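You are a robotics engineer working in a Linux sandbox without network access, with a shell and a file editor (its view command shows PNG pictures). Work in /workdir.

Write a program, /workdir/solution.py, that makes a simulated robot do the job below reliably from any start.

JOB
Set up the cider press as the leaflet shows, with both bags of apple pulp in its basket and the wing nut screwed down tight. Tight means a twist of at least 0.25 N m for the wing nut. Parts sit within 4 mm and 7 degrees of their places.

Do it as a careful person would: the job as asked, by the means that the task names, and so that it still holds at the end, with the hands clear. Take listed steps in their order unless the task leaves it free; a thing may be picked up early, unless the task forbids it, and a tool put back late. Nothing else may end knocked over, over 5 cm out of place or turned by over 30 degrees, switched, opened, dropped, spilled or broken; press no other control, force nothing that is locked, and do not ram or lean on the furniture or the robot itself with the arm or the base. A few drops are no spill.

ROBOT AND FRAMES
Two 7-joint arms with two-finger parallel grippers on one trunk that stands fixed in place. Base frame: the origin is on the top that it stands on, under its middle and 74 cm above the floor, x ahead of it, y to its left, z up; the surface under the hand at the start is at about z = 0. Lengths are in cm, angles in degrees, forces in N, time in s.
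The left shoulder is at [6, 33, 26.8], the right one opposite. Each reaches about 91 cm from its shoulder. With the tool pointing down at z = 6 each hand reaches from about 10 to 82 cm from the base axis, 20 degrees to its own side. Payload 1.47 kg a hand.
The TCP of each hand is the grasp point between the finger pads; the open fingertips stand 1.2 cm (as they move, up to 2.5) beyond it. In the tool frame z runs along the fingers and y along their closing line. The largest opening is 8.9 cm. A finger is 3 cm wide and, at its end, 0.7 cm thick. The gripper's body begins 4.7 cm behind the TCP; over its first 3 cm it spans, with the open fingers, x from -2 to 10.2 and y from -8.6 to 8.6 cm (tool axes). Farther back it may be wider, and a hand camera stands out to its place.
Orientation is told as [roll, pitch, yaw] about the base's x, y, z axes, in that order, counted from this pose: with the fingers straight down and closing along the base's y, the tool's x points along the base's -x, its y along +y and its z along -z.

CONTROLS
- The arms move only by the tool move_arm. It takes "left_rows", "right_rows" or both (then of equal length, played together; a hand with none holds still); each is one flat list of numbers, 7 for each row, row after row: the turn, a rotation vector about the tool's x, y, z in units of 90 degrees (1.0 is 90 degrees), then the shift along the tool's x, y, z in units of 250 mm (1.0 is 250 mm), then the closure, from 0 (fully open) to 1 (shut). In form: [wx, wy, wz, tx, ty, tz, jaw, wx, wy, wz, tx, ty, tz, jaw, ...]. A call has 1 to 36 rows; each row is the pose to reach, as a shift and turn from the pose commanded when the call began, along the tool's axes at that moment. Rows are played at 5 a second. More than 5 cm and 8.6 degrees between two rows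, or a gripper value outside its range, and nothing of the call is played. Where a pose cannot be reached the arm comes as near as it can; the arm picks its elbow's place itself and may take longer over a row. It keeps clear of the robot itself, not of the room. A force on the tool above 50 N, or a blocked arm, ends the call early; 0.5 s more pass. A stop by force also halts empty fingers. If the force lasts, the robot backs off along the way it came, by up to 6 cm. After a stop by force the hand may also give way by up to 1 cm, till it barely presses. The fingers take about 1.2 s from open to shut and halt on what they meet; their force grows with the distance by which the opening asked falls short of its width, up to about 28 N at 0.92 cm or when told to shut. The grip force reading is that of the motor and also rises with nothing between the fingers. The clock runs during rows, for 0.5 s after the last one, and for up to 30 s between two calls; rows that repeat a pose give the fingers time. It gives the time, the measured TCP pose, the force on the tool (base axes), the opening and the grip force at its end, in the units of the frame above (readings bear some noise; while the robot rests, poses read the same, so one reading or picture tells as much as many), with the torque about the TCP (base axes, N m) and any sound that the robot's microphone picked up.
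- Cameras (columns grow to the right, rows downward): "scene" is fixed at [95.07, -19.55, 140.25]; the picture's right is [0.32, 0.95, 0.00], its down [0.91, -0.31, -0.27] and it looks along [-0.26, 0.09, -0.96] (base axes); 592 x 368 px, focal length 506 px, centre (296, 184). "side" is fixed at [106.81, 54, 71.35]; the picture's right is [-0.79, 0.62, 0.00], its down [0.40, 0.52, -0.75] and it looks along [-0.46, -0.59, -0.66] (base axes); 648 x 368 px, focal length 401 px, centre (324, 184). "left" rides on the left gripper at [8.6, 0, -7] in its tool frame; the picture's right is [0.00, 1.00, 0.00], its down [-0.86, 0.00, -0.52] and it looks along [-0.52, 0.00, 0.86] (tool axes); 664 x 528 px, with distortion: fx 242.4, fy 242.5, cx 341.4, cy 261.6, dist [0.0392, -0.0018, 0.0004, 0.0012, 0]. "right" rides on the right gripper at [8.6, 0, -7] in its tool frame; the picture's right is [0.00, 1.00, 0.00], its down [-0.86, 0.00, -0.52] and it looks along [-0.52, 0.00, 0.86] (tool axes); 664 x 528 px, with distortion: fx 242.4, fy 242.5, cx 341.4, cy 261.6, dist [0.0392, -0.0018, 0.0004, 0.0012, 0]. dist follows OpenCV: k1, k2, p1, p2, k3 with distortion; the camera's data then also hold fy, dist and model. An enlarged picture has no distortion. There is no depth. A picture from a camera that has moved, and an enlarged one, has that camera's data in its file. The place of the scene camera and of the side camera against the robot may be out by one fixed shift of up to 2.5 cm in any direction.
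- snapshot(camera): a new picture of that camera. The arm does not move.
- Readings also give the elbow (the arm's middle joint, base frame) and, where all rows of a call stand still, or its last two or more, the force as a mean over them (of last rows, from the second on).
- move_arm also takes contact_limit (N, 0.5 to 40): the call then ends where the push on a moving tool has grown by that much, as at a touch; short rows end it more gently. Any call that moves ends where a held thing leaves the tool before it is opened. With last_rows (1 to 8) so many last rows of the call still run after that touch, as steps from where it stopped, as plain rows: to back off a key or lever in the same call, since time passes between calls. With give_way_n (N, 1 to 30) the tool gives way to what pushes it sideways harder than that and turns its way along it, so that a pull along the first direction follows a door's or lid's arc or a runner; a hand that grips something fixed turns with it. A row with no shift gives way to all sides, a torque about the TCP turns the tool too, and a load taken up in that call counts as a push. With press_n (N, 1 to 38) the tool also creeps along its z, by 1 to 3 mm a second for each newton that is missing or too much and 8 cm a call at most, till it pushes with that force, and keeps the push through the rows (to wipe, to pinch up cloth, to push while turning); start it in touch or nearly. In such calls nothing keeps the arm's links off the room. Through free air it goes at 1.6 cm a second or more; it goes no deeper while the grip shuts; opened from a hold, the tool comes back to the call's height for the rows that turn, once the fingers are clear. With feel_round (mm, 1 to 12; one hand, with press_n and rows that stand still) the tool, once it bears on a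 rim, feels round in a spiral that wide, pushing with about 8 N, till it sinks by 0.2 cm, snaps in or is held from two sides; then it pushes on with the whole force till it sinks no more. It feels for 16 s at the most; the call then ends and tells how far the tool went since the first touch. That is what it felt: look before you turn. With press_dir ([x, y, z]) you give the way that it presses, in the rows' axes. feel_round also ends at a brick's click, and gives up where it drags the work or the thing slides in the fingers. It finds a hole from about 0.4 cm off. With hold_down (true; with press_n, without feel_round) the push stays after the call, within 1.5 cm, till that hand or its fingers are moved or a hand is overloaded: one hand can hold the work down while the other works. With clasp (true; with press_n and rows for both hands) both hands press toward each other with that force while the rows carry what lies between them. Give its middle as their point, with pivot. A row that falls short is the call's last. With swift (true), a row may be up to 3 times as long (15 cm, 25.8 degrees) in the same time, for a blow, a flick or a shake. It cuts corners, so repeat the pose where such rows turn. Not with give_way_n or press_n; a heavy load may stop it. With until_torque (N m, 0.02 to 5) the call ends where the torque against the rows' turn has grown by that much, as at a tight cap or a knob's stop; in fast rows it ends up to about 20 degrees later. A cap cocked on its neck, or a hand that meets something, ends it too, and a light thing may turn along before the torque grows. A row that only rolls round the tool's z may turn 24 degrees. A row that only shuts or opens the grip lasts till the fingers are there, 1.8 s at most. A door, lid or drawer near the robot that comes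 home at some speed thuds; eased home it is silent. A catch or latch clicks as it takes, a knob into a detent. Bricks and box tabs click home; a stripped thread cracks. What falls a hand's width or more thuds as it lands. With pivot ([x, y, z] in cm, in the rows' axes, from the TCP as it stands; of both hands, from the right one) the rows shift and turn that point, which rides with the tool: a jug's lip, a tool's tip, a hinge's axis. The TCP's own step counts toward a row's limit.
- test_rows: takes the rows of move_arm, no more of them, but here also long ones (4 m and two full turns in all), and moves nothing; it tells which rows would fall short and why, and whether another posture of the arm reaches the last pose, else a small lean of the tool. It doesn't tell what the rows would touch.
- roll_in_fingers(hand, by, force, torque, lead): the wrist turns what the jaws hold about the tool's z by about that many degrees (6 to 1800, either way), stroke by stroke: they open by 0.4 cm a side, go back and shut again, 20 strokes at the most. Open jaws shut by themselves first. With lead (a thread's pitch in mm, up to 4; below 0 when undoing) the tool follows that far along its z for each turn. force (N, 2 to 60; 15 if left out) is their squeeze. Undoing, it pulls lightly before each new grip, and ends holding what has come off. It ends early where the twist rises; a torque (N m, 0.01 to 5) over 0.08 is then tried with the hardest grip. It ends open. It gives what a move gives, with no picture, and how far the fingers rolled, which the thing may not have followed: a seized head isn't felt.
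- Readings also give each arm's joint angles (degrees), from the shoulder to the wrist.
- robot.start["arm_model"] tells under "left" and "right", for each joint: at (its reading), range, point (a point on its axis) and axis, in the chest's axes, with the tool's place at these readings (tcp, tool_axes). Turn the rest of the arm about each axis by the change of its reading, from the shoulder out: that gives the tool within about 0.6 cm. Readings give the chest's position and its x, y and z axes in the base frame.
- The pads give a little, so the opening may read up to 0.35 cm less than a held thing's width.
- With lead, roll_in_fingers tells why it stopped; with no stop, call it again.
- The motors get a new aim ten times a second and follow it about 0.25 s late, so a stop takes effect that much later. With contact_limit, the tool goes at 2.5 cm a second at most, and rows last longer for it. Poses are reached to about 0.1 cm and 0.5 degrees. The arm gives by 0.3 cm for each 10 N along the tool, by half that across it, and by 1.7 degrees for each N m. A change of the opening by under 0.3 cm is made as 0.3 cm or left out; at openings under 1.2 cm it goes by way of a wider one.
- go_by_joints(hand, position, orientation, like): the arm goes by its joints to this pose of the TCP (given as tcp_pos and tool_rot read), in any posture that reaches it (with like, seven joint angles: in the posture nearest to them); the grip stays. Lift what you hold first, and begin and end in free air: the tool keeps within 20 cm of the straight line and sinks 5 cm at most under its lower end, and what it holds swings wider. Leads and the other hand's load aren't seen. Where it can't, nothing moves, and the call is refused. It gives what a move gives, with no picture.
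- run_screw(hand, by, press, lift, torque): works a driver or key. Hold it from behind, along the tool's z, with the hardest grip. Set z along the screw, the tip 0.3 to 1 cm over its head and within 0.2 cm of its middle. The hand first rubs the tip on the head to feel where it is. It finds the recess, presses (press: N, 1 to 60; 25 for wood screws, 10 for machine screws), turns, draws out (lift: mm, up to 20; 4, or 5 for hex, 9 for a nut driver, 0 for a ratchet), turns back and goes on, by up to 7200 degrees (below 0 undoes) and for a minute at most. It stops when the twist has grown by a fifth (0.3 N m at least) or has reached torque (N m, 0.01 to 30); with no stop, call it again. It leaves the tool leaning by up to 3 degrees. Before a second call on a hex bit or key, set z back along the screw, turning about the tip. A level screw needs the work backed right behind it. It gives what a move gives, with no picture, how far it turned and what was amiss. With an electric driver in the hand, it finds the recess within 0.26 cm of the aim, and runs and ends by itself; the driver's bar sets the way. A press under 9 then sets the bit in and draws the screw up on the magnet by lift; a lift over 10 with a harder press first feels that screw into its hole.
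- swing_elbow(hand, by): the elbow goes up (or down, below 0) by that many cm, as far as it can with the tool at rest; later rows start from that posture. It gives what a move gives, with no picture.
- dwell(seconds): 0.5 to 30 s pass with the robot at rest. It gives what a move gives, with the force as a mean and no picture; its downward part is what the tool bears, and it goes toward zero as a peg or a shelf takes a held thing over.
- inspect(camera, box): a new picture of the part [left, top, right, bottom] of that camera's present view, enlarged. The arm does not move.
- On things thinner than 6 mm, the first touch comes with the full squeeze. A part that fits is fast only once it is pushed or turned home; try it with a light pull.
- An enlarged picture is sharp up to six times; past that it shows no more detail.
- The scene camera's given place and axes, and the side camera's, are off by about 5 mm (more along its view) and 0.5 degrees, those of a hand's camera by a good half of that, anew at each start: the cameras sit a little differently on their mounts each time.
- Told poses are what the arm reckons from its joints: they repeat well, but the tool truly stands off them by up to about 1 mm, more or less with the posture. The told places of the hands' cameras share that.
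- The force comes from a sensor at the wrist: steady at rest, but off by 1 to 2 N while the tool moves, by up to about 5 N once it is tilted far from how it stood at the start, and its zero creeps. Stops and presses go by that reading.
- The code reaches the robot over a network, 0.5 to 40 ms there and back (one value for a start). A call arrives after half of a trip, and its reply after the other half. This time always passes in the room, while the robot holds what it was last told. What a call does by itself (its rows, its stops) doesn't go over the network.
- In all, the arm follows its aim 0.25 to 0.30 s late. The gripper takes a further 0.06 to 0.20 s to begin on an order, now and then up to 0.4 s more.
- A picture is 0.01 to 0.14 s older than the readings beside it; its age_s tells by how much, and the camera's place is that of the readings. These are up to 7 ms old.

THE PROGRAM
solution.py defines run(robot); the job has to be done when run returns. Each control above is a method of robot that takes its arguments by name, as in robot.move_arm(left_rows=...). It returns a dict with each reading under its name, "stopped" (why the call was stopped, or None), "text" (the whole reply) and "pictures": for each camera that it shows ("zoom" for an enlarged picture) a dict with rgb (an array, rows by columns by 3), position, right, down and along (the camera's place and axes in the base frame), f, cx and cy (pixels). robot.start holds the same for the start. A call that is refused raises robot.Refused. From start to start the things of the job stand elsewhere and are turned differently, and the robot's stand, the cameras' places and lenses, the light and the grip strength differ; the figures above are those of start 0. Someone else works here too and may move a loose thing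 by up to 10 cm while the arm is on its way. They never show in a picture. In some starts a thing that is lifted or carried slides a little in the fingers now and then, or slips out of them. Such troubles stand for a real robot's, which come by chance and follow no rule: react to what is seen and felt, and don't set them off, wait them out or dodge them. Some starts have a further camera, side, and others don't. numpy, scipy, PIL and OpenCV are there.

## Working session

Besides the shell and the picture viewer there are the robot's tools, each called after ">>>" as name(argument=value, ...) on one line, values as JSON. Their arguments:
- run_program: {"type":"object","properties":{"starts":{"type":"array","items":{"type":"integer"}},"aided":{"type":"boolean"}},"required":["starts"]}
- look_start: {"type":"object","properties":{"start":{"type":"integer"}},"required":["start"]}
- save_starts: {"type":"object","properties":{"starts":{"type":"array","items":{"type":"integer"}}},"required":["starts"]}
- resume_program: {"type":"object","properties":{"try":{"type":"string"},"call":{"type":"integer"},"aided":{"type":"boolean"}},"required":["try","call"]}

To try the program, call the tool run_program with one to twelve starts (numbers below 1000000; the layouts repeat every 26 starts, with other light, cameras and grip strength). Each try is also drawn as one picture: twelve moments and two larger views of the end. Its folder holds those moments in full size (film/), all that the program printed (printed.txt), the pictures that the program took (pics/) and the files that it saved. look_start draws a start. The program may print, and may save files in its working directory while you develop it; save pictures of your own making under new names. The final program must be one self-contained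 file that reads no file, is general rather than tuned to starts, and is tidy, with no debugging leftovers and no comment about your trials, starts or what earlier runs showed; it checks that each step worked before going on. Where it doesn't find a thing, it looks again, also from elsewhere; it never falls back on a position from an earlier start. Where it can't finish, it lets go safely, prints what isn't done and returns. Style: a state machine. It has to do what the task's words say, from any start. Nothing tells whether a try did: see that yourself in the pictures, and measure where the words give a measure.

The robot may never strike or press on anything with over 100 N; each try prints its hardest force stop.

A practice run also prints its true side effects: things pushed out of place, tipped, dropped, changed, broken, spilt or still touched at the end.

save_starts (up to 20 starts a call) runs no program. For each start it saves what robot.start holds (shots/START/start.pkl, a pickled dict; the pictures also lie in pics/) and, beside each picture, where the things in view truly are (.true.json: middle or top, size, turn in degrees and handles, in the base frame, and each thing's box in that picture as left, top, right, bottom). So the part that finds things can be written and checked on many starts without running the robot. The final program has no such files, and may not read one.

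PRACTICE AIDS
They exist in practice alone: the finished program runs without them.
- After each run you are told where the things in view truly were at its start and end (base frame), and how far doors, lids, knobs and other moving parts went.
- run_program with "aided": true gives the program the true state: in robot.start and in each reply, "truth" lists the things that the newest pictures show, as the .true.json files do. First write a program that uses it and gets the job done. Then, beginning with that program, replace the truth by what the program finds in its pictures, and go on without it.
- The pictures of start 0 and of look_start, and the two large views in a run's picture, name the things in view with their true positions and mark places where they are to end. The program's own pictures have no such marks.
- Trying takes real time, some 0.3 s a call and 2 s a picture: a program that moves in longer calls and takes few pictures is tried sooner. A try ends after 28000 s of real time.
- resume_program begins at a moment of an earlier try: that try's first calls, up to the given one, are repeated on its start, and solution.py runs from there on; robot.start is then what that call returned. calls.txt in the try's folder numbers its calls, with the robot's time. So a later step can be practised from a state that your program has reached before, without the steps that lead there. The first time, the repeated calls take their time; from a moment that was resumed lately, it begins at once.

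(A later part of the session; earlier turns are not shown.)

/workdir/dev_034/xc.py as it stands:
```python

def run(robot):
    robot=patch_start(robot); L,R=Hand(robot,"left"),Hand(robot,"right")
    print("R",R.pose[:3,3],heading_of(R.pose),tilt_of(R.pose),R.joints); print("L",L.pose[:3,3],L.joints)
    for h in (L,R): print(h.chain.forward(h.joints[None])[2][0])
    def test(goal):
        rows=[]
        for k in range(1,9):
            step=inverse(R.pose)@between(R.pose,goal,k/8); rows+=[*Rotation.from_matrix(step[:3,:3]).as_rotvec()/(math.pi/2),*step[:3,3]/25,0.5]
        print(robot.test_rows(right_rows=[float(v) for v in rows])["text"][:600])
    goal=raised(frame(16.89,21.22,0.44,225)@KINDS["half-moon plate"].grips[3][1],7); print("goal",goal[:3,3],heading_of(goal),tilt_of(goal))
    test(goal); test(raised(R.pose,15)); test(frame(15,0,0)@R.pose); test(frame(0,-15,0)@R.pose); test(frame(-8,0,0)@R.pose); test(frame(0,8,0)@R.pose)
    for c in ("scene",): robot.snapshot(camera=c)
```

```bash
cd /workdir && cat dev/p6.py
```

```text
# ---------------------------------------------------------------- the job

CALIBRATION_VIEWS = ((-110, 0, 31, 0), (-55, -15, 30, 0), (0, 0, 33, 10), (0, 0, 33, -10), (55, -15, 30, 0), (110, 0, 31, 0))
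PROBES = np.array([(0, 0), *arc(0.17, steps=4)[:-1], *arc(0.33, 30, 390, 6)[:-1]])
STANDING = (0.5, 0.5, 0.3, 2, 2, 4)
SEATED = (0.3, 0.3, 0, 0, 0, 4)
NUT_TORQUE, NUT_PITCH_MM, NUT_SEAT = 0.4, 2.0, 19.9
MOST_SETBACKS, MOST_CORRECTIONS = 20, 4


class Job:
    """The state machine. Each state is a method that returns the next state; a Trouble leads to `recover`."""

    def __init__(self, robot):
        self.robot = robot
        self.hands = [Hand(robot, "left"), Hand(robot, "right")]
        for hand in self.hands:
            hand.neighbour = self.other(hand).skeleton()
        self.pan = self.leaflet = self.plan = None
        self.loose, self.seated, self.holders = [], [], []
        self.held = None                    # the carried part in the tool frame
        self.probe = np.zeros(2)            # by how much its way down was felt to lie to the side
        self.scene_shift = np.eye(4)
        self.pan_seen_afar = self.tight = False
        self.corrections, self.searches = defaultdict(int), defaultdict(int)
        self.setbacks = 0

    def run(self):
        state = self.prepare
        while state:
            trace(self, state)  #dbg
            try:
                state = state()
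            except (Trouble, self.robot.Refused) as trouble:
                print(f"Setback in '{state.__name__}': {trouble}.")
                say("SETBACK", state.__name__, trouble)  #dbg
                self.setbacks += 1
                state = self.recover if self.setbacks <= MOST_SETBACKS else self.withdraw if self.setbacks < MOST_SETBACKS + 3 else self.report

    # ---- what is known of the table

    def things(self, *but):
        return [thing for thing in (self.pan, self.leaflet, *self.seated, *self.loose) if thing and thing not in but]

    def relief(self, *but):
        return Relief([body for thing in self.things(*but) + self.holders for body in thing.bodies()])

    def free_seats(self, name):
        return [seat for seat in KINDS[name].seats if not any((part.name, part.plan.seat) == (name, seat) for part in self.seated)]

    def missing(self, name):
        return len(self.free_seats(name)) - sum(part.name == name for part in self.loose)

    def basket(self):
        return [part for part in self.seated if part.name == "basket half"]

    def move_press(self, pose):
        for part in self.seated:
            part.pose = pose @ inverse(self.pan.pose) @ part.pose
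        self.pan.pose = pose

    # ---- moving and looking

    def fly(self, hand, goal):
        """Bring one hand to a pose while the other keeps out of the way."""
        relief = self.relief()
        self.other(hand).park(relief)
        hand.fly(goal, relief, None if self.held is None else moved(self.held, self.plan.part.shape.corners))

    def other(self, hand):
        return self.hands[hand is self.hands[0]]

    def lookouts(self):
        """Wide views of the table, each from another place."""
        for hand in self.hands:
            hand.park(self.relief())
        yield View(mosaic(self.robot, "scene"), self.scene_shift)
        for radius, bearing, tilt in ((34, 8, 0), (46, -35, -15), (46, 20, -15), (50, -10, -25)):
            for hand in self.hands:
                self.fly(hand, hand.polar(radius, bearing, 44, tilt))
                yield hand.view(mosaic(self.robot, hand.side))

    def sight(self, hand, part, reach):
        """Look for a loose part near where it is thought to be; True if it is there."""
        sought = Thing(part.name + " with holder" * bool(part.holder), part.pose)
        leeway = np.multiply(STANDING, (1, 1, 0.3, 0, 0, 1) if part.holder else 1)
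        view = hand.look(sought.corners(), reach + 1)
        match = locate([view], sought, reach, self.things(part), leeway)
        note("sight", [view], sought, match, self.things(part), part.pose)  #dbg
        if match < 0.5:
            return False
        part.pose = sought.pose if lean_of(sought.pose) > 2.5 else upright(sought.pose)
        if part.holder:
            part.holder.pose = part.pose
        return True

    def look_down_on(self, thing):
        """Bring the camera of the nearest hand over a thing, unless it already has a good view; gives that hand."""
        hand = min(self.hands, key=lambda hand: np.linalg.norm(hand.chain.shoulder - thing.pose[:3, 3]))
        if not hand.overlooks(thing.corners()):
            self.fly(hand, hand.viewpoint(thing.corners().mean(0), self.relief()))
        return hand

    def check_press(self, hand, *parts):
        """Update the places of the pan and the basket from where the hand is, or else from the side; gives the view that showed them."""
        for eye, reach in ((hand, 0.25), (self.other(hand), 2.0)):
            view, pan = eye.look(self.pan.corners(), reach + 0.8), Thing("pan", self.pan.pose)
            view.screens += [hand.screen()] * (eye is not hand)
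            match = locate([view], pan, reach, [*self.seated, *parts], (0.2, 0.2, 0, 0, 0, 1), 0)
            note("press", [view], pan, match, [*self.seated, *parts], self.pan.pose)  #dbg
            if match > 0.45:
                self.move_press(pan.pose)
                for half in self.basket():
                    match = fit_thing([view], half, (0.1, 0.1, 0, 0, 0, 1), [*self.things(half), *parts], BLURS[3:])
                    note("half", [view], half, match, [*self.things(half), *parts], self.pan.pose @ half.plan.place)  #dbg
                return view
        raise Trouble("the press is not where it was")

    def misfit(self, part):
        """How far a seated part is out of place or turned, as a share of what is allowed."""
        place, allow = self.pan.pose @ part.plan.place, KINDS[part.name].allow
        points = np.array([[0, 0, 0], (part.shape.corners.min(0) + part.shape.corners.max(0)) / 2])
        gap = np.linalg.norm(moved(part.pose, points) - moved(place, points), axis=1).max()
        return max(gap / allow[0], apart(part.pose, place)[1] / allow[1] * (part.shape.symmetry < ANY_TURN))

    def both_views(self, hand, part):
        """Views of a part at or over the press: from the hand that is there, and from the side by the resting hand."""
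        aside = self.other(hand).look(np.r_[self.pan.corners(), part.corners()], 1.5)
        aside.screens.append(hand.screen())
        before = aside.pose  #dbg
        line_up(aside, self.pan, [*self.seated, part])
        say("line up", (aside.pose - before)[:3, 3])  #dbg
        return [hand.look(part.corners(), 1.5), aside]

    # ---- carrying

    def load(self):
        return Thing(self.plan.part.name, self.plan.hand.pose @ self.held)

    def holding(self):
        return self.held is not None and abs(self.plan.hand.opening - KINDS[self.plan.part.name].width) < 0.5

    def check_load(self):
        """See how the carried part sits between the fingers; True if that is as it was."""
        hand, load = self.plan.hand, self.load()
        if not self.holding():
            raise Trouble(f"the {load.name} has slipped out")
        views = self.both_views(hand, load)
        match = locate_in_jaws(views, load, hand.pose, self.things())
        note("load", views, load, match, self.things(), hand.pose @ self.held)  #dbg
        if match < 0.35:
            raise Trouble(f"the {load.name} cannot be made out between the fingers")
        gap, turn = apart(load.pose, self.load().pose)
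        self.held = inverse(hand.pose) @ load.pose
        return gap < 0.4 and turn < 2.5

    def target(self, height, outward=0.0, along=0.0):
        """The tool pose that holds the carried part level, at a height over its place."""
        plan = self.plan
        x, y, _, yaw = plan.seat
        axes = (self.pan.pose @ frame(yaw=math.degrees(math.atan2(y, x)) if y else yaw))[:2, :2]
        shift = axes @ ([outward, along * np.sign(plan.grip[1, 3])] + self.probe)
        place = self.pan.pose @ plan.place
        if plan.part.name == "staple":
            place[:, 3] = np.mean([half.pose @ inverse(half.plan.place) @ plan.place[:, 3] for half in self.basket()], axis=0)
        if plan.part.shape.symmetry == ANY_TURN:
            place = place @ frame(yaw=yaw_of(plan.grip @ self.held))
        return frame(*shift, height) @ place @ inverse(self.held)

    def height_left(self):
        """How high the carried part is over its place."""
        return self.load().pose[2, 3] - self.plan.seat[2]

    def lower(self, height, enough, outward=0.0, along=0.0, pace=0.25):
        """Lower the carried part to a height over its place; where it lands higher than `enough`, try again a little to the side."""
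        hand = self.plan.hand
        for self.probe in self.probe + PROBES:
            hand.settle(self.target(self.height_left(), outward, along))
            touched = hand.feel(self.target(height, outward, along), 4.0, pace)
            if not self.holding():
                raise Trouble(f"the {self.plan.part.name} has slipped out")
            say("lower %.1f" % height, self.probe, touched, "left %.2f" % self.height_left(), hand.force)  #dbg
            if not touched or self.height_left() < enough:
                return
            self.check_load()
            if self.height_left() < enough:
                return
            hand.follow([raised(hand.pose, 0.6)], 0.5)
        raise Trouble(f"the {self.plan.part.name} does not go down to its place")

    # ---- states

    def prepare(self):
        for hand in self.hands:
            hand.closure = 0.0
            hand.follow([raised(hand.pose, max(0, 38 - hand.pose[2, 3]))])
            hand.unfold(hand.rest)
        return self.find_press

    def find_press(self):
        """Find the pan, and the leaflet, which the arms have to keep clear of."""
        found = None
        for count, view in enumerate(self.lookouts()):
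            for match, leaflet in search(view, "leaflet", TABLE[2:4] + TABLE[8:10], 14, 0)[:1] if not self.leaflet else ():
                note("leaflet", [view], leaflet, match)  #dbg
                self.leaflet = leaflet if match > 0.5 else None
            for match, rim in search(view, "pan rim", TABLE, 12, 0)[:1] if not found else ():
                note("pan", [view], rim, match)  #dbg
                found, self.pan_seen_afar = (rim if match > (0.3 if self.seated else 0.4) else None), count == 0
            if found and (self.leaflet or count >= 2):
                break
        if not found:
            print("The press pan is not to be seen.")
            return self.withdraw
        self.pan = self.pan or Thing("pan", found.pose)
        self.move_press(frame(*found.pose[:3, 3], yaw_of(self.pan.pose)))
        return self.calibrate

    def calibrate(self):
        """Look at the pan from many sides, to learn both where it stands and how each arm and its camera truly sit."""
        middle, results = self.pan.pose[:3, 3].copy(), {}
        for hand in self.hands:
            hand.watch(middle + [0, 0, 18])
            self.other(hand).neighbour = hand.skeleton()
            hand.correct(np.eye(4), np.eye(4))
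        for hand in self.hands:
            views = []
            for aim in CALIBRATION_VIEWS:
                goal = hand.aimed(middle, *aim)
                if hand.flight(hand.pose, goal, self.relief(), hand.outline()):
                    self.fly(hand, goal)
                    views.append(hand.look(self.pan.corners(), 2.5))
            if views:
                match, pose, error = calibrate_camera(views, self.pan.pose, self.seated)
                note("cal", views, Thing("pan", pose), match)  #dbg
                if match > 0.5:
                    results[hand] = pose, error
        poses = [pose for pose, _ in results.values()]
        if not poses or not np.all(np.less(apart(poses[0], poses[-1]), (1.2, 4))):
            self.pan = self.pan if self.seated else None
            raise Trouble("the views of the pan do not agree")
        self.move_press(between(poses[0], poses[-1], 0.5))
        for hand, (pose, error) in results.items():
            hand.correct(frame(*(self.pan.pose - pose)[:3, 3]), error)
        if self.pan_seen_afar:
            self.scene_shift = frame(*self.pan.pose[:3, 3] - middle) @ self.scene_shift
        return self.find_parts

    def find_parts(self):
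        """Find every part that is still to go on, and confirm each from close by."""
        lookouts = self.lookouts()
        while any(map(self.missing, KINDS)):
            view = next(lookouts, None)
            if view is None:
                print("Not to be seen:", ", ".join(filter(self.missing, KINDS)))
                break
            guesses = [guess for name in KINDS if self.missing(name) for guess in guess_parts(view, name, self.things())]
            guesses = [part for match, part in sorted(guesses, key=lambda guess: -guess[0]) if match > 0.4]
            while True:
                picked = []
                for part in guesses:
                    if self.missing(part.name) and not overlap(part, self.things()):
                        picked.append(part)
                        self.loose.append(part)
                if not picked:
                    break
                for part in sorted(picked, key=lambda part: -part.pose[1, 3]):
                    guesses.remove(part)
                    self.confirm(part)
        return self.choose

    def confirm(self, part):
        try:
            there = self.sight(self.look_down_on(part), part, 2.0) and not overlap(part, self.things(part))
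        except OutOfReach:
            there = False
        if not there:
            self.loose.remove(part)
        elif part.holder and part.holder not in self.holders:
            self.holders.append(part.holder)

    def choose(self):
        """Take up the leaflet's next step."""
        name = next((name for name in KINDS if self.free_seats(name)), None)
        if name is None:
            return self.tighten
        if self.missing(name) and self.searches[name] < 3:
            self.searches[name] += 1
            return self.find_parts
        plans = [make_plan(part, seat, self.pan, self.hands, self.relief(part))
                 for part in self.loose if part.name == name for seat in self.free_seats(name)]
        self.plan = best_plan([plan for plan in plans if plan])
        if not self.plan:
            print(f"There is no {name} that can be taken to its place.")
            return self.withdraw
        show_plan(self)  #dbg
        return self.approach

    def still_there(self, reach):
        """Whether the part that is to be taken has stayed within `reach` of where it was."""
        part = self.plan.part
        expected = part.pose
        if not self.sight(self.plan.hand, part, 1.5):
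            raise Trouble(f"the {part.name} is not where it was")
        gap, turn = apart(expected, part.pose)
        return gap < reach and turn < 12 * reach

    def approach(self):
        part, hand = self.plan.part, self.plan.hand
        hand.closure = 1 - KINDS[part.name].spread / FULL_OPENING
        self.fly(hand, raised(part.pose @ self.plan.grip, 7))
        hand.tidy(6)
        return self.grasp if self.still_there(0.8) else self.choose

    def grasp(self):
        part, hand = self.plan.part, self.plan.hand
        take = part.pose @ self.plan.grip
        hand.settle(raised(take, 6))
        unladen = hand.force  #dbg
        if hand.feel(take):
            if hand.pose[2, 3] > take[2, 3] + 0.5:
                raise Trouble(f"the fingers met something above the {part.name}")
            hand.follow([raised(hand.pose, 0.2)], 0.5)
        if not self.still_there(0.6):
            hand.follow([raised(hand.pose, 7)], 2)
            return self.choose
        hand.set_opening(0, 1)
        self.held, self.probe = inverse(self.plan.grip), np.zeros(2)
        say("width", hand.opening)  #dbg
        if not self.holding():
            raise Trouble(f"the fingers missed the {part.name}")
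        self.loose.remove(part)
        hand.follow([raised(hand.pose, 4)], 2)
        say("weight", part.name, unladen - hand.force)  #dbg
        return self.carry

    def carry(self):
        name, hand = self.plan.part.name, self.plan.hand
        if not self.holding():
            raise Trouble(f"the {name} has slipped out")
        self.fly(hand, self.target(entry_height(name) + HOVER, KINDS[name].aside))
        self.check_press(hand, self.load())
        for _ in range(3):
            steady = self.check_load()
            hand.settle(self.target(entry_height(name), KINDS[name].aside))
            if steady:
                return self.place
        raise Trouble(f"the {name} does not keep still between the fingers")

    def place(self):
        part, hand, kind = self.plan.part, self.plan.hand, KINDS[self.plan.part.name]
        entry = entry_height(part.name)
        if entry - 2.2 > kind.near:
            self.lower(entry - 2.2, entry - 2.0, kind.aside)
            self.lower(kind.near, kind.near + 0.3, kind.aside, pace=0.5)
            self.check_load()
        sunk = (hand.pose @ inverse(self.plan.grip) - self.load().pose)[2, 3]
        self.lower(max(-0.5, kind.drop - sunk) if kind.drop else -0.5, kind.drop + kind.slack, *kind.bias)
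        peek("release", hand)  #dbg
        falls = kind.drop or self.height_left() > 0.4
        hand.set_opening(kind.release, 3)
        self.count_as_seated()
        hand.back_off(3)
        return self.press_home if falls else self.verify

    def count_as_seated(self):
        part, self.held = self.plan.part, None
        part.pose, part.plan, part.holder = self.pan.pose @ self.plan.place, self.plan, None
        self.seated.append(part)

    def press_home(self):
        """Press a part that had to be let go from above its place with the closed fingertips, till it is felt to sit."""
        part, hand = self.plan.part, self.plan.hand
        peek("dropped", hand)  #dbg
        thumb = part.pose @ frame(KINDS[part.name].thumb) @ self.plan.grip
        thumb = raised(thumb, part.corners()[:, 2].max() - moved(thumb, gripper_skin(0))[:, 2].min())
        hand.set_opening(0, 1)
        hand.settle(raised(thumb, 3))
        for force in (3.0, 6.0, 12.0):
            touched = hand.feel(raised(thumb, -0.7), force, 0.25)
            height = hand.pose[2, 3] - thumb[2, 3]
            say("thumb", force, touched, "%.2f" % height, hand.force)  #dbg
            if height < 0.6:
                break
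        hand.back_off(4)
        if height >= 0.6:
            print(f"The {part.name} stands {height:.1f} cm too high.")
        return self.verify

    def verify(self):
        """Look straight down the spindle at the parts that went on last, and have the worst of them set right."""
        last, hand = self.seated[-1].name, self.seated[-1].plan.hand
        self.fly(hand, hand.viewpoint(self.pan.pose[:3, 3], self.relief(), PLUMB_TILT, 37))
        view, spindle = self.check_press(hand), Thing("spindle", self.pan.pose)
        match = locate([view], spindle, 0.25, self.seated, (0.2, 0.2, 0, 0, 0, 0))
        say("spindle %.2f" % match, (spindle.pose - self.pan.pose)[:2, 3])  #dbg
        if match > 0.6:
            self.move_press(spindle.pose)
        parts = [part for part in self.seated if part.name == last or (part.name, last) == ("staple", "bag")]
        for part in parts:
            if not self.seen_in_place(view, part):
                self.seated.remove(part)
                raise Trouble(f"the {part.name} is not in its place")
        part = max(parts, key=lambda part: self.misfit(part) * (self.corrections[part] < MOST_CORRECTIONS))
        if self.misfit(part) <= 1 or self.corrections[part] >= MOST_CORRECTIONS:
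            return self.choose
        self.corrections[part] += 1
        self.plan = part.plan
        say("FIX", part.name, "%.2f" % self.misfit(part))  #dbg
        return {"bag": self.drag_bag, "staple": self.square_staple}.get(part.name, self.retake)

    def seen_in_place(self, view, part):
        """Find a seated part in a view of the press, first close to its place and then farther off."""
        place = self.pan.pose @ part.plan.place
        for reach, turn in ((0.5, 10), (2.0, 40)):
            seen = Thing(part.name, place)
            match = locate([view], seen, reach, self.things(part), SEATED, turn)
            note("verify", [view], seen, match, self.things(part), place)  #dbg
            if match > 0.42:
                part.pose = seen.pose
                return True
        return False

    def drag_bag(self):
        """No finger fits between a bag and the basket, so set both fingertips on top of it and drag it to its place."""
        bag, hand = self.plan.part, self.plan.hand
        costs, poses = map(np.array, zip(*DRAG_POSES))
        poses = bag.pose @ poses
        room = self.relief(*(part for part in self.seated if part.name == "bag")).crowding(poses, DRAG_OPENING)
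        hand.closure = 1 - DRAG_OPENING / FULL_OPENING
        pose = hand.easiest(poses, costs + np.minimum(room, 20), self.relief())
        self.fly(hand, raised(pose, 5))
        hand.settle(raised(pose, 0.8))
        if not hand.feel(raised(pose, -0.7), 4.0, 0.25) or hand.pose[2, 3] > pose[2, 3] + 1.8:
            raise Trouble("the fingertips do not find the top of the bag")
        hand.drag(between(bag.pose, self.pan.pose @ self.plan.place, 1.15) @ inverse(bag.pose), DRAG_FORCE)
        hand.back_off(4)
        return self.verify

    def square_staple(self):
        """Close the jaws on a staple's head: that turns it straight and brings the basket halves back into line."""
        staple, hand, kind = self.plan.part, self.plan.hand, KINDS["staple"]
        place = self.pan.pose @ self.plan.place
        pose = frame(*(staple.pose - place)[:2, 3] * 0.7, kind.drop) @ place @ self.plan.grip
        hand.closure = 1 - kind.spread / FULL_OPENING
        self.fly(hand, raised(pose, 4))
        hand.settle(raised(pose, 2))
        if not hand.feel(pose, 4.0) or hand.pose[2, 3] < pose[2, 3] + 0.3:
            hand.set_opening(0, 1)
            hand.set_opening(kind.spread, 2)
        hand.back_off(4)
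        return self.verify

    def retake(self):
        self.seated.remove(self.plan.part)
        self.loose.append(self.plan.part)
        return self.choose

    def tighten(self):
        nut = self.seated[-1]
        hand = nut.plan.hand
        pose = tool_frame(nut.pose[:3, 3], heading_of(nut.pose @ nut.plan.grip))
        pose[:2, 3] = self.pan.pose[:2, 3]
        pose = raised(pose, KINDS["wing nut"].grips[0][1][2, 3] + 0.2)
        hand.closure = 1 - KINDS["wing nut"].spread / FULL_OPENING
        self.fly(hand, raised(pose, 5))
        hand.settle(raised(pose, 3))
        if hand.feel(pose):
            raise Trouble("the fingers met something above the wing nut")
        for _ in range(5):
            reply = hand.read(self.robot.roll_in_fingers(hand=hand.side, by=1800, force=15, torque=NUT_TORQUE, lead=NUT_PITCH_MM))
            say(reply["stopped"], reply["fingers rolled"], hand.pose[:3, 3] - pose[:3, 3], hand.force)  #dbg
            if "rose to the torque" in (reply["stopped"] or ""):
                self.tight = True
                break
        hand.closure = 1 - KINDS["wing nut"].spread / FULL_OPENING
        hand.follow([raised(hand.pose, 4)], 1.5)
        final(self)  #dbg
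        return self.withdraw

    def clear_hands(self):
        """Put back what is carried, and bring both hands to rest."""
        if self.held is not None:
            part, hand = self.plan.part, self.plan.hand
            lost_over_place = not self.holding() and np.linalg.norm((self.target(0) - hand.pose)[:2, 3]) < 2
            if self.holding():
                self.fly(hand, raised(part.pose @ inverse(self.held), 4))
                hand.feel(raised(part.pose @ inverse(self.held), -0.5), 4.0, 0.25)
            hand.set_opening(min(FULL_OPENING, max(hand.opening + 1.0, KINDS[part.name].release)), 3)
            self.held = None
            if lost_over_place and part not in self.loose:
                self.count_as_seated()
            elif part not in self.loose:
                self.loose.append(part)
        for hand in self.hands:
            hand.park(self.relief())

    def recover(self):
        """Make sure again of the part that was in hand, and of the press."""
        self.clear_hands()
        if self.plan and self.plan.part in self.loose:
            self.confirm(self.plan.part)
        if not self.pan:
            return self.find_press
        try:
            self.check_press(self.look_down_on(self.pan))
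        except Trouble:
            return self.find_press
        return self.verify if self.seated else self.choose

    def withdraw(self):
        self.clear_hands()
        return self.report

    def report(self):
        undone = [f"{len(self.free_seats(name))} x {name} not in place" for name in KINDS if self.free_seats(name)]
        undone += ["wing nut not tight"] * (not self.tight)
        print("Not done: " + "; ".join(undone) + "." if undone else "The press is set up and the wing nut is tight.")


def run(robot):
    Job(robot).run()
```

```bash
cd /workdir && cat dev/dbg.py dev/truth.py dev/resume.py dev/ed.py dev/score.py
```

```text
# ---- dev only: logging against the practice aid
import pickle, time
np.set_printoptions(suppress=True, precision=2, linewidth=200)
DBG = dict(truth=[], log=[], time=0, job=None, calls=0, out=open("dbg.txt", "w"))
def out(*a): print(*a, file=DBG["out"], flush=True)
class Spy:
    def __init__(self, robot): self._r = robot; self.start = robot.start; self.Refused = robot.Refused
    def __getattr__(self, name):
        f = getattr(self._r, name)
        def call(**k):
            r = f(**k); DBG["time"] = r.get("time_s", DBG["time"]); DBG["calls"] += 1
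            if name == "inspect":
                if DBG.get("last") != "inspect": DBG["truth"] = []
                DBG["truth"] = list({(t["name"], tuple(t["centre"])): t for t in DBG["truth"] + r.get("truth", [])}.values())
            DBG["last"] = name
            if r.get("stopped") and ("contact_limit" not in k or "left the tool" in r["stopped"]) and name != "roll_in_fingers": out("      !", name, r["stopped"][:90])
            for key in r:
                if "sound" in key and r[key]: out("      sound", r[key])
            return r
        return call
def say(*a): out("     ", *a)
def trace(job, state):
    DBG["job"] = job
    out("[%.0f s, call %d, cpu %.0f] %s" % (DBG["time"], DBG["calls"], time.process_time(), state.__name__))
def show_plan(job):
    p = job.plan; take = p.part.pose @ p.grip
    out("   PLAN", p.part.name, p.hand.side, "cost %.1f" % p.cost, "at", p.part.pose[:3, 3], "h %.0f t %.0f" % (heading_of(take), tilt_of(take)), "put h %.0f" % heading_of(job.pan.pose @ p.place @ p.grip), p.seat, "side", np.sign(p.grip[1, 3]))
def rel(a, b, sym):
    d = inverse(a) @ b
    return "%5.2f %5.2f %5.2f y%5.1f t%4.1f" % (*d[:3, 3], 0 if sym == ANY_TURN else wrap(yaw_of(d) * sym) / sym, lean_of(d))
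def true_of(name, pose):
    c = [t for t in true_things(DBG["truth"]) if t.name == name]
    return min(c, key=lambda t: np.linalg.norm(t.corners().mean(0) - Thing(name, pose).corners().mean(0))) if c else None
def true_off(name, place):
    job = DBG["job"]; t, pan = true_of(name, place), true_of("pan", job.pan.pose)
    return "" if not (t and pan) else "TRUE " + rel(pan.pose @ inverse(job.pan.pose) @ place, t.pose, t.shape.symmetry)[:-6] + " tilt %d" % t.tilt
def peek(tag, hand):
    job = DBG["job"]
    if job.plan.part.name == "bag":
        DBG["last"] = None; hand.look(job.pan.corners(), 1.0); out("    %-7s bag" % tag, true_off("bag", job.pan.pose @ job.plan.place), "side", np.sign(job.plan.grip[1, 3]))
def final(job):
    hand = job.plan.hand; job.fly(hand, hand.viewpoint(job.pan.pose[:3, 3], job.relief())); nut = job.seated[-1]; job.seated.remove(nut)
    note("final", job.both_views(hand, nut), nut, 0, job.things()); job.seated.append(nut)
def note(tag, views, thing, match, others=(), before=None):
    name = thing.name.replace(" with holder", "").replace(" rim", ""); sym = ANY_TURN if name == "washer" else thing.shape.symmetry
    line = "    %-7s %-15s m %.2f" % (tag, thing.name[:15], match)
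    if before is not None: line += " | moved " + rel(before, thing.pose, sym)
    t = true_of(name, thing.pose)
    if t:
        line += " | err " + rel(t.pose, thing.pose, sym)[:-6] + " tilt %d/%.0f" % (t.tilt, lean_of(thing.pose))
        if tag in ("verify", "half"): line += " | " + true_off(name, before)
    out(line)
    if tag != "half":
        DBG["log"].append(dict(tag=tag, time=DBG["time"], name=thing.name, after=thing.pose, before=before, match=match, others=[(o.name, o.pose) for o in others], truth=DBG["truth"],
            views=[dict(cam={**v.picture, "rgb": cv2.imencode(".jpg", v.picture["rgb"], [1, 95])[1]}, pose=v.pose, screens=v.screens) for v in views]))
_init = View.__init__
def _keep(self, picture, *a): _init(self, picture, *a); self.picture = picture
View.__init__ = _keep
_run = run
def run(robot):
    try: _run(Spy(robot))
    finally: pickle.dump(DBG["log"], open("log.pkl", "wb"))


# ---- dev only: poses from the practice aid
TRUE_NAMES={"press pan":("pan",-90,0.51),"drain plate":("drain plate",0,0),"basket half":("basket half",90,3.55),"lock staple":("staple",-90,0),
 "apple pulp bag":("bag",90,2.95),"half-moon plate":("half-moon plate",90,2.95),"press block":("block",-90,0),"thrust plate":("thrust plate",0,0),
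 "brass washer":("washer",-90,0),"wing nut":("wing nut",0,0),"press leaflet":("leaflet",-90,0)}
def true_things(truth):
    out=[]
    for t in truth:
        if t["name"] not in TRUE_NAMES: continue
        n,dy,off=TRUE_NAMES[t["name"]]
        z=0 if n in("pan","leaflet") else t["centre"][2]-t["size"][2]/2
        th=Thing(n,frame(*t["centre"][:2],z,t["yaw"]+dy)@frame(-off)); th.tilt=t["tilt"]; out.append(th)
    return out
def with_holders(ts):
    return ts+[Thing(t.name+" holder",t.pose.copy()) for t in ts if t.name in("staple","washer") and t.pose[2,3]<3]
def start_truth(i):
    import json,pickle
    s=pickle.load(open(f'/workdir/shots/{i}/start.pkl','rb')); seen={}
    for c in s['pictures']:
        for t in json.load(open(f'/workdir/shots/{i}/pics/000_{c}.true.json'))['things']: seen[(t['name'],tuple(t['centre']))]=t
    return s,true_things(seen.values())

def patch_start(robot):
    st=dict(robot.start); pics={}
    r=robot.dwell(seconds=0.5); st.update({k:v for k,v in r.items() if k not in("pictures",)})
    for c in ("scene","left","right"): pics[c]=robot.snapshot(camera=c)["pictures"][c]
    st["pictures"]=pics
    spy=Spy(robot); spy.start=st; return spy
def edit(p, pairs):
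    s=open('/workdir/dev/'+p).read()
    for a,b in pairs:
        assert s.count(a)==1,(p,a,s.count(a)); s=s.replace(a,b)
    open('/workdir/dev/'+p,'w').write(s)
def swap(p, first, last, new):
    """replace from `first` up to (not including) `last`"""
    s=open('/workdir/dev/'+p).read(); i=s.index(first); j=s.index(last,i) if last else len(s)
    assert s.count(first)==1,(p,first)
    open('/workdir/dev/'+p,'w').write(s[:i]+new+s[j:])
exec(open('/workdir/dev/lib.py').read())
SEATS={n:[frame(*s) for s in k.seats] for n,k in KINDS.items()}; SEATS["wing nut"]=[frame(0,0,19.9)]
def score(ts):
    pan=[t for t in ts if t.name=="pan"][0]; rows=[]
    for t in ts:
        if t.name not in SEATS: continue
        best=None
        for s in SEATS[t.name]:
            P=pan.pose@s; off={"basket half":3.55,"bag":2.95,"half-moon plate":2.95}.get(t.name,0)
            r=rel(P@frame(off),t.pose@frame(off),ANY_TURN if t.name in("wing nut","washer") else t.shape.symmetry)
            d=np.linalg.norm(r[:3])
            if best is None or d<best[0]: best=(d,r)
        rows.append((t.name,best[0],best[1][3],t.tilt,best[1]))
    return rows
if __name__=="__main__":
  for d in sorted(glob.glob(f'/workdir/runs/{sys.argv[1]}_start*')):
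    try: L=pickle.load(open(d+'/log.pkl','rb'))
    except Exception: print(d,'no log'); continue
    F=[e for e in L if e['tag']=='final']
    if not F: print(d[-8:],'unfinished'); continue
    ts=true_things(F[-1]['truth']); rows=score(ts)
    print(d[-8:],len(rows),' '.join(f"{n[:3]} {g:.2f}/{y:.0f}"+("!" if g>0.4 or abs(y)>7 or tl>7 else "") for n,g,y,tl,r in sorted(rows,key=lambda r:list(KINDS).index(r[0]))))
```

```bash
cd /workdir && cat dev/lib.py dev/t_plan.py dev/xc.py; ls dev; ls runs | tail -40
```

```text
import sys,pickle,time,glob,os
sys.path.insert(0,'/workdir')
for _f in ("p1","p2","p3","p4","p5","truth"): exec(compile(open(f'/workdir/dev/{_f}.py').read(),_f,'exec'))
from montage import montage
np.set_printoptions(suppress=True,precision=2,linewidth=200)
DATA={int(p.split("start")[1].split("/")[0]):p for p in glob.glob('/workdir/runs/02[67]_*/views.pkl')}
def load(k):
    d=pickle.load(open(DATA.get(k,k),'rb'))
    for v in d["views"]: v["cam"]["rgb"]=cv2.imdecode(v["cam"]["rgb"],1)
    seen={(t["name"],tuple(t["centre"])):t for v in d["views"] for t in v["truth"]}
    seen.update({(t["name"],tuple(t["centre"])):t for t in d["start"]["truth"] if t["name"]=="press leaflet" and not any(k[0]==t["name"] for k in seen)})
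    d["things"]=with_holders(true_things(seen.values())); return d
def hand_view(v,err=np.eye(4)):
    return View(v["cam"],np.eye(4),err,[(v["tool"],planes_of(gripper_bodies(v["opening"])[:-2]))])
def draw(view,things,others=(),up=1,im=None,col=None):
    if im is None: im=cv2.resize(view.rgb.astype(np.uint8),None,fx=up,fy=up,interpolation=cv2.INTER_CUBIC)
    for t in things:
        p,d,w=view.edges(t,[o for o in [*things,*others] if o is not t])
        if len(p):
            for u in (view.project(moved(t.pose,p))+0.5)*up-0.5: cv2.circle(im,(int(u[0]*16),int(u[1]*16)),14,col or (0,255,0),-1,cv2.LINE_AA,4)
    return im
def crop(im,view,thing,up=1,pad=0.8,size=590):
    uv=(view.project(moved(thing.pose,thing.shape.corners))+.5)*up; lo,hi=uv.min(0),uv.max(0); c=(lo+hi)/2; r=(hi-lo).max()/2+pad*view.scale(thing.pose[:3,3])*up
    s=size/(2*r); return cv2.warpAffine(im,np.array([[s,0,size/2-s*c[0]],[0,s,size/2-s*c[1]]]),(size,size),flags=cv2.INTER_LINEAR)
def section(views,poses,rs,zs,angles=np.arange(0,360,6)):
    acc=np.zeros((len(zs),len(rs)))
    for V,P in zip(views,poses):
        g=np.sqrt(cv2.Sobel(V.tones,-1,1,0)**2+cv2.Sobel(V.tones,-1,0,1)**2).sum(2)[...,None]/8; g=g/(g+.05)
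        R,Z,A=np.meshgrid(rs,zs,np.radians(angles)); pts=np.stack([R*np.cos(A),R*np.sin(A),Z],-1)
        acc+=sample(g,V.project(moved(P,pts.reshape(-1,3)).reshape(len(zs),-1,3))).reshape(len(zs),len(rs),-1).mean(2)
    return acc/len(views)
def show(acc,rs,zs,s):
    a=(acc-acc.min())/(acc.max()-acc.min()); im=cv2.applyColorMap((a*255).astype(np.uint8),cv2.COLORMAP_TURBO)[::-1,:,::-1]; im=cv2.resize(im,None,fx=s,fy=s,interpolation=cv2.INTER_CUBIC)
    for r in np.arange(math.ceil(rs[0]*2)/2,rs[-1],.5): x=int(((r-rs[0])/(rs[1]-rs[0])+.5)*s); cv2.line(im,(x,0),(x,9999),(255,255,255),1); cv2.putText(im,"%.1f"%r,(x+2,im.shape[0]-4),0,.5,(255,255,255))
    for z in np.arange(math.ceil(zs[0]*2)/2,zs[-1],.5): y=im.shape[0]-int(((z-zs[0])/(zs[1]-zs[0])+.5)*s); cv2.line(im,(0,y),(9999,y),(255,255,255),1); cv2.putText(im,"%.1f"%z,(2,y-2),0,.5,(255,255,255))
    return im
RES=pickle.load(open('dev/cal.pkl','rb'))
def plane(views,poses,o,ex,ey,us,vs,edge=True):
    acc=0;n=0
    U,W=np.meshgrid(us,vs); pts=np.array(o)+U[...,None]*np.array(ex)+W[...,None]*np.array(ey)
    for V,P in zip(views,poses):
        if not hasattr(V,'g'): g=np.sqrt(cv2.Sobel(V.tones,-1,1,0)**2+cv2.Sobel(V.tones,-1,0,1)**2).sum(2)[...,None]/8; V.g=g/(g+.05)
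        acc=acc+sample(V.g if edge else V.rgb,V.project(moved(P,pts.reshape(-1,3))).reshape(len(vs),-1,2))
    return acc/len(views)
def pre_views(keys=None):
  for k in keys or sorted(DATA):
    d=load(k); x,p=RES[k]
    for v in d["views"]:
        if not v["tag"].endswith("pre"): continue
        n=v["tag"][:-4]; V=hand_view(v,nudge(x[:6] if v["side"]=="left" else x[6:12]))
        t=min([t for t in d["things"] if t.name==n],key=lambda t:np.linalg.norm(V.project(moved(t.pose,t.shape.corners)).mean(0)-V.size/2))
        yield k,n,V,Thing(n,t.pose.copy()),[o for o in d["things"] if o is not t and np.linalg.norm(o.pose[:2,3]-t.pose[:2,3])<15],v
def scene_of(d):
    return View(stitch([v["cam"] for v in d["views"] if v["tag"]=="mosaic"],d["start"]["pictures"]["scene"],3))
def logs(run,tag=None,name=None):
    L=pickle.load(open(glob.glob(f'/workdir/runs/{run}*/log.pkl')[0],'rb')); out=[]
    for e in L:
        if (tag is None or e["tag"] in tag) and (name is None or e["name"].startswith(name)):
            Vs=[]
            for v in e["views"]:
                v["cam"]["rgb"]=cv2.imdecode(v["cam"]["rgb"],1); V=View(v["cam"],screens=v["screens"]); V.pose=v["pose"]; Vs.append(V)
            e["views"]=Vs; e["view"]=Vs[0]
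            e["thing"]=Thing(e["name"],e["after"]); e["others"]=[Thing(*o) for o in e["others"]]
            n=e["name"].replace(" with holder","").replace(" rim",""); e["trues"]=true_things(e["truth"]); c=[t for t in e["trues"] if t.name==n]
            e["true"]=min(c,key=lambda t:np.linalg.norm(t.corners().mean(0)-e["thing"].corners().mean(0))) if c else None
            out.append(e)
    return out
def rel(a,b,sym=1):
    d=inverse(a)@b; return np.r_[d[:3,3],0 if sym==ANY_TURN else wrap(yaw_of(d)*sym)/sym,lean_of(d)]
exec(open('/workdir/dev/lib.py').read())
import types
for i in map(int,sys.argv[1:]):
    s,ts=start_truth(i); ts=with_holders(ts); robot=types.SimpleNamespace(start=s); hands=[Hand(robot,"left"),Hand(robot,"right")]
    pan=[t for t in ts if t.name=="pan"][0]; t0=time.time(); line=[]
    if not any(t.name=="leaflet" for t in ts): ts.append(Thing("leaflet",pan.pose@frame(-32,0)))
    R=Relief([b for t in ts for b in t.bodies()])
    for h in hands: h.watch(pan.pose[:3,3]+[0,0,18]); pass
    hands[0].neighbour=hands[1].skeleton(); hands[1].neighbour=hands[0].skeleton()
    for name,kind in KINDS.items():
        for _ in kind.seats:
            seats=[x for x in kind.seats if not any(t.name==name and t.plan==x for t in ts)]
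            plans=[make_plan(part,seat,pan,hands,Relief([b for t in ts if t is not part for b in t.bodies()])) for part in ts if part.name==name and part.plan is None for seat in seats]
            plan=best_plan([p for p in plans if p])
            if plan is None:
                line.append("!!"+name); part=[t for t in ts if t.name==name and t.plan is None]
                if part: part[0].pose=pan.pose@frame(*seats[0]); part[0].plan=seats[0]
                continue
            h=plan.hand; R=Relief([b for t in ts for b in t.bodies()]); take=raised(plan.part.pose@plan.grip,7); ok=h.flight(h.rest,take,R,gripper_skin(kind.spread)) is not None
            line.append("%s %s%.1f%s"%(name[:3],h.side[0],plan.cost,"" if ok else "(NOFLY)")); plan.part.pose=pan.pose@plan.place; plan.part.plan=plan.seat
    print(i,"%.0fs"%(time.time()-t0)," | ".join(line))

def run(robot):
    robot=patch_start(robot); L,R=Hand(robot,"left"),Hand(robot,"right")
    def tr(tag):
        r=robot.dwell(seconds=0.5); R.read(r)
        t=robot.snapshot(camera="scene")["truth"]
        print(tag,"w",R.opening,"F",R.force,"T",r["right_wrist_torque"],[(x["centre"],x["yaw"],x["tilt"]) for x in t if "tray" in x["name"] or ("basket" in x["name"] and x["centre"][1]<-35)])
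        return true_things(t)
    ts=tr("start"); b=[t for t in ts if t.name=="basket half" and t.pose[1,3]<-40][0]
    R.set_opening(0,1); take=R.pose
    for way in (-45,45,-70,20):
        foot=b.pose@frame(yaw=way)@frame(6.75)
        def tipped(a): return foot@nudge([0,0,0,0,a,0])@inverse(foot)@take
        for a in (10,20):
            print(R.play([tipped(a-7.5),tipped(a-5),tipped(a-2.5),tipped(a)])); tr("way %d tip %d"%(way,a))
        R.follow([raised(R.pose,2)],2); tr("up"); R.follow([raised(take,3)],2); tr("level")
        if R.force[2]>-3: break
        R.feel(take); tr("back")
cal.pkl
dbg.py
e1.py
e2.py
e3.py
e4.py
e5.py
e6.py
e7.py
ed.py
gripper.pkl
kin.py
lib.py
lib0.py
p1.py
p2.py
p3.py
p4.py
p5.py
p6.py
resume.py
scenepose.pkl
score.py
sheet.py
t1.py
t10.py
t11.py
t12.py
t13.py
t14.py
t15.py
t16.py
t17.py
t18.py
t19.py
t2.py
t20.py
t21.py
t22.py
t23.py
t24.py
t25.py
t3.py
t30.py
t31.py
t32.py
t33.py
t34.py
t35.py
t36.py
t37.py
t38.py
t4.py
t5.py
t6.py
t7.py
t8.py
t9.py
t_dbg.py
t_plan.py
truth.py
views10.pkl
viz.py
x1.py
x2.py
x3.py
x4.py
x5.py
x6.py
x7.py
x8.py
x_bias.py
xa.py
xb.py
xc.py
027_start27
027_start28
027_start30
027_start32
027_start33
027_start34
027_start35
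027_start37
028_start36
029_start52
029_start53
029_start54
029_start62
030_start55
030_start56
030_start58
030_start59
030_start60
030_start61
030_start63
030_start64
030_start78
030_start79
030_start80
030_start88
031_start60
032_start60
033_start60
034_start104
034_start81
034_start82
034_start84
034_start85
034_start86
034_start89
034_start90
035_start89
036_start61
037_start61
038_start61
```

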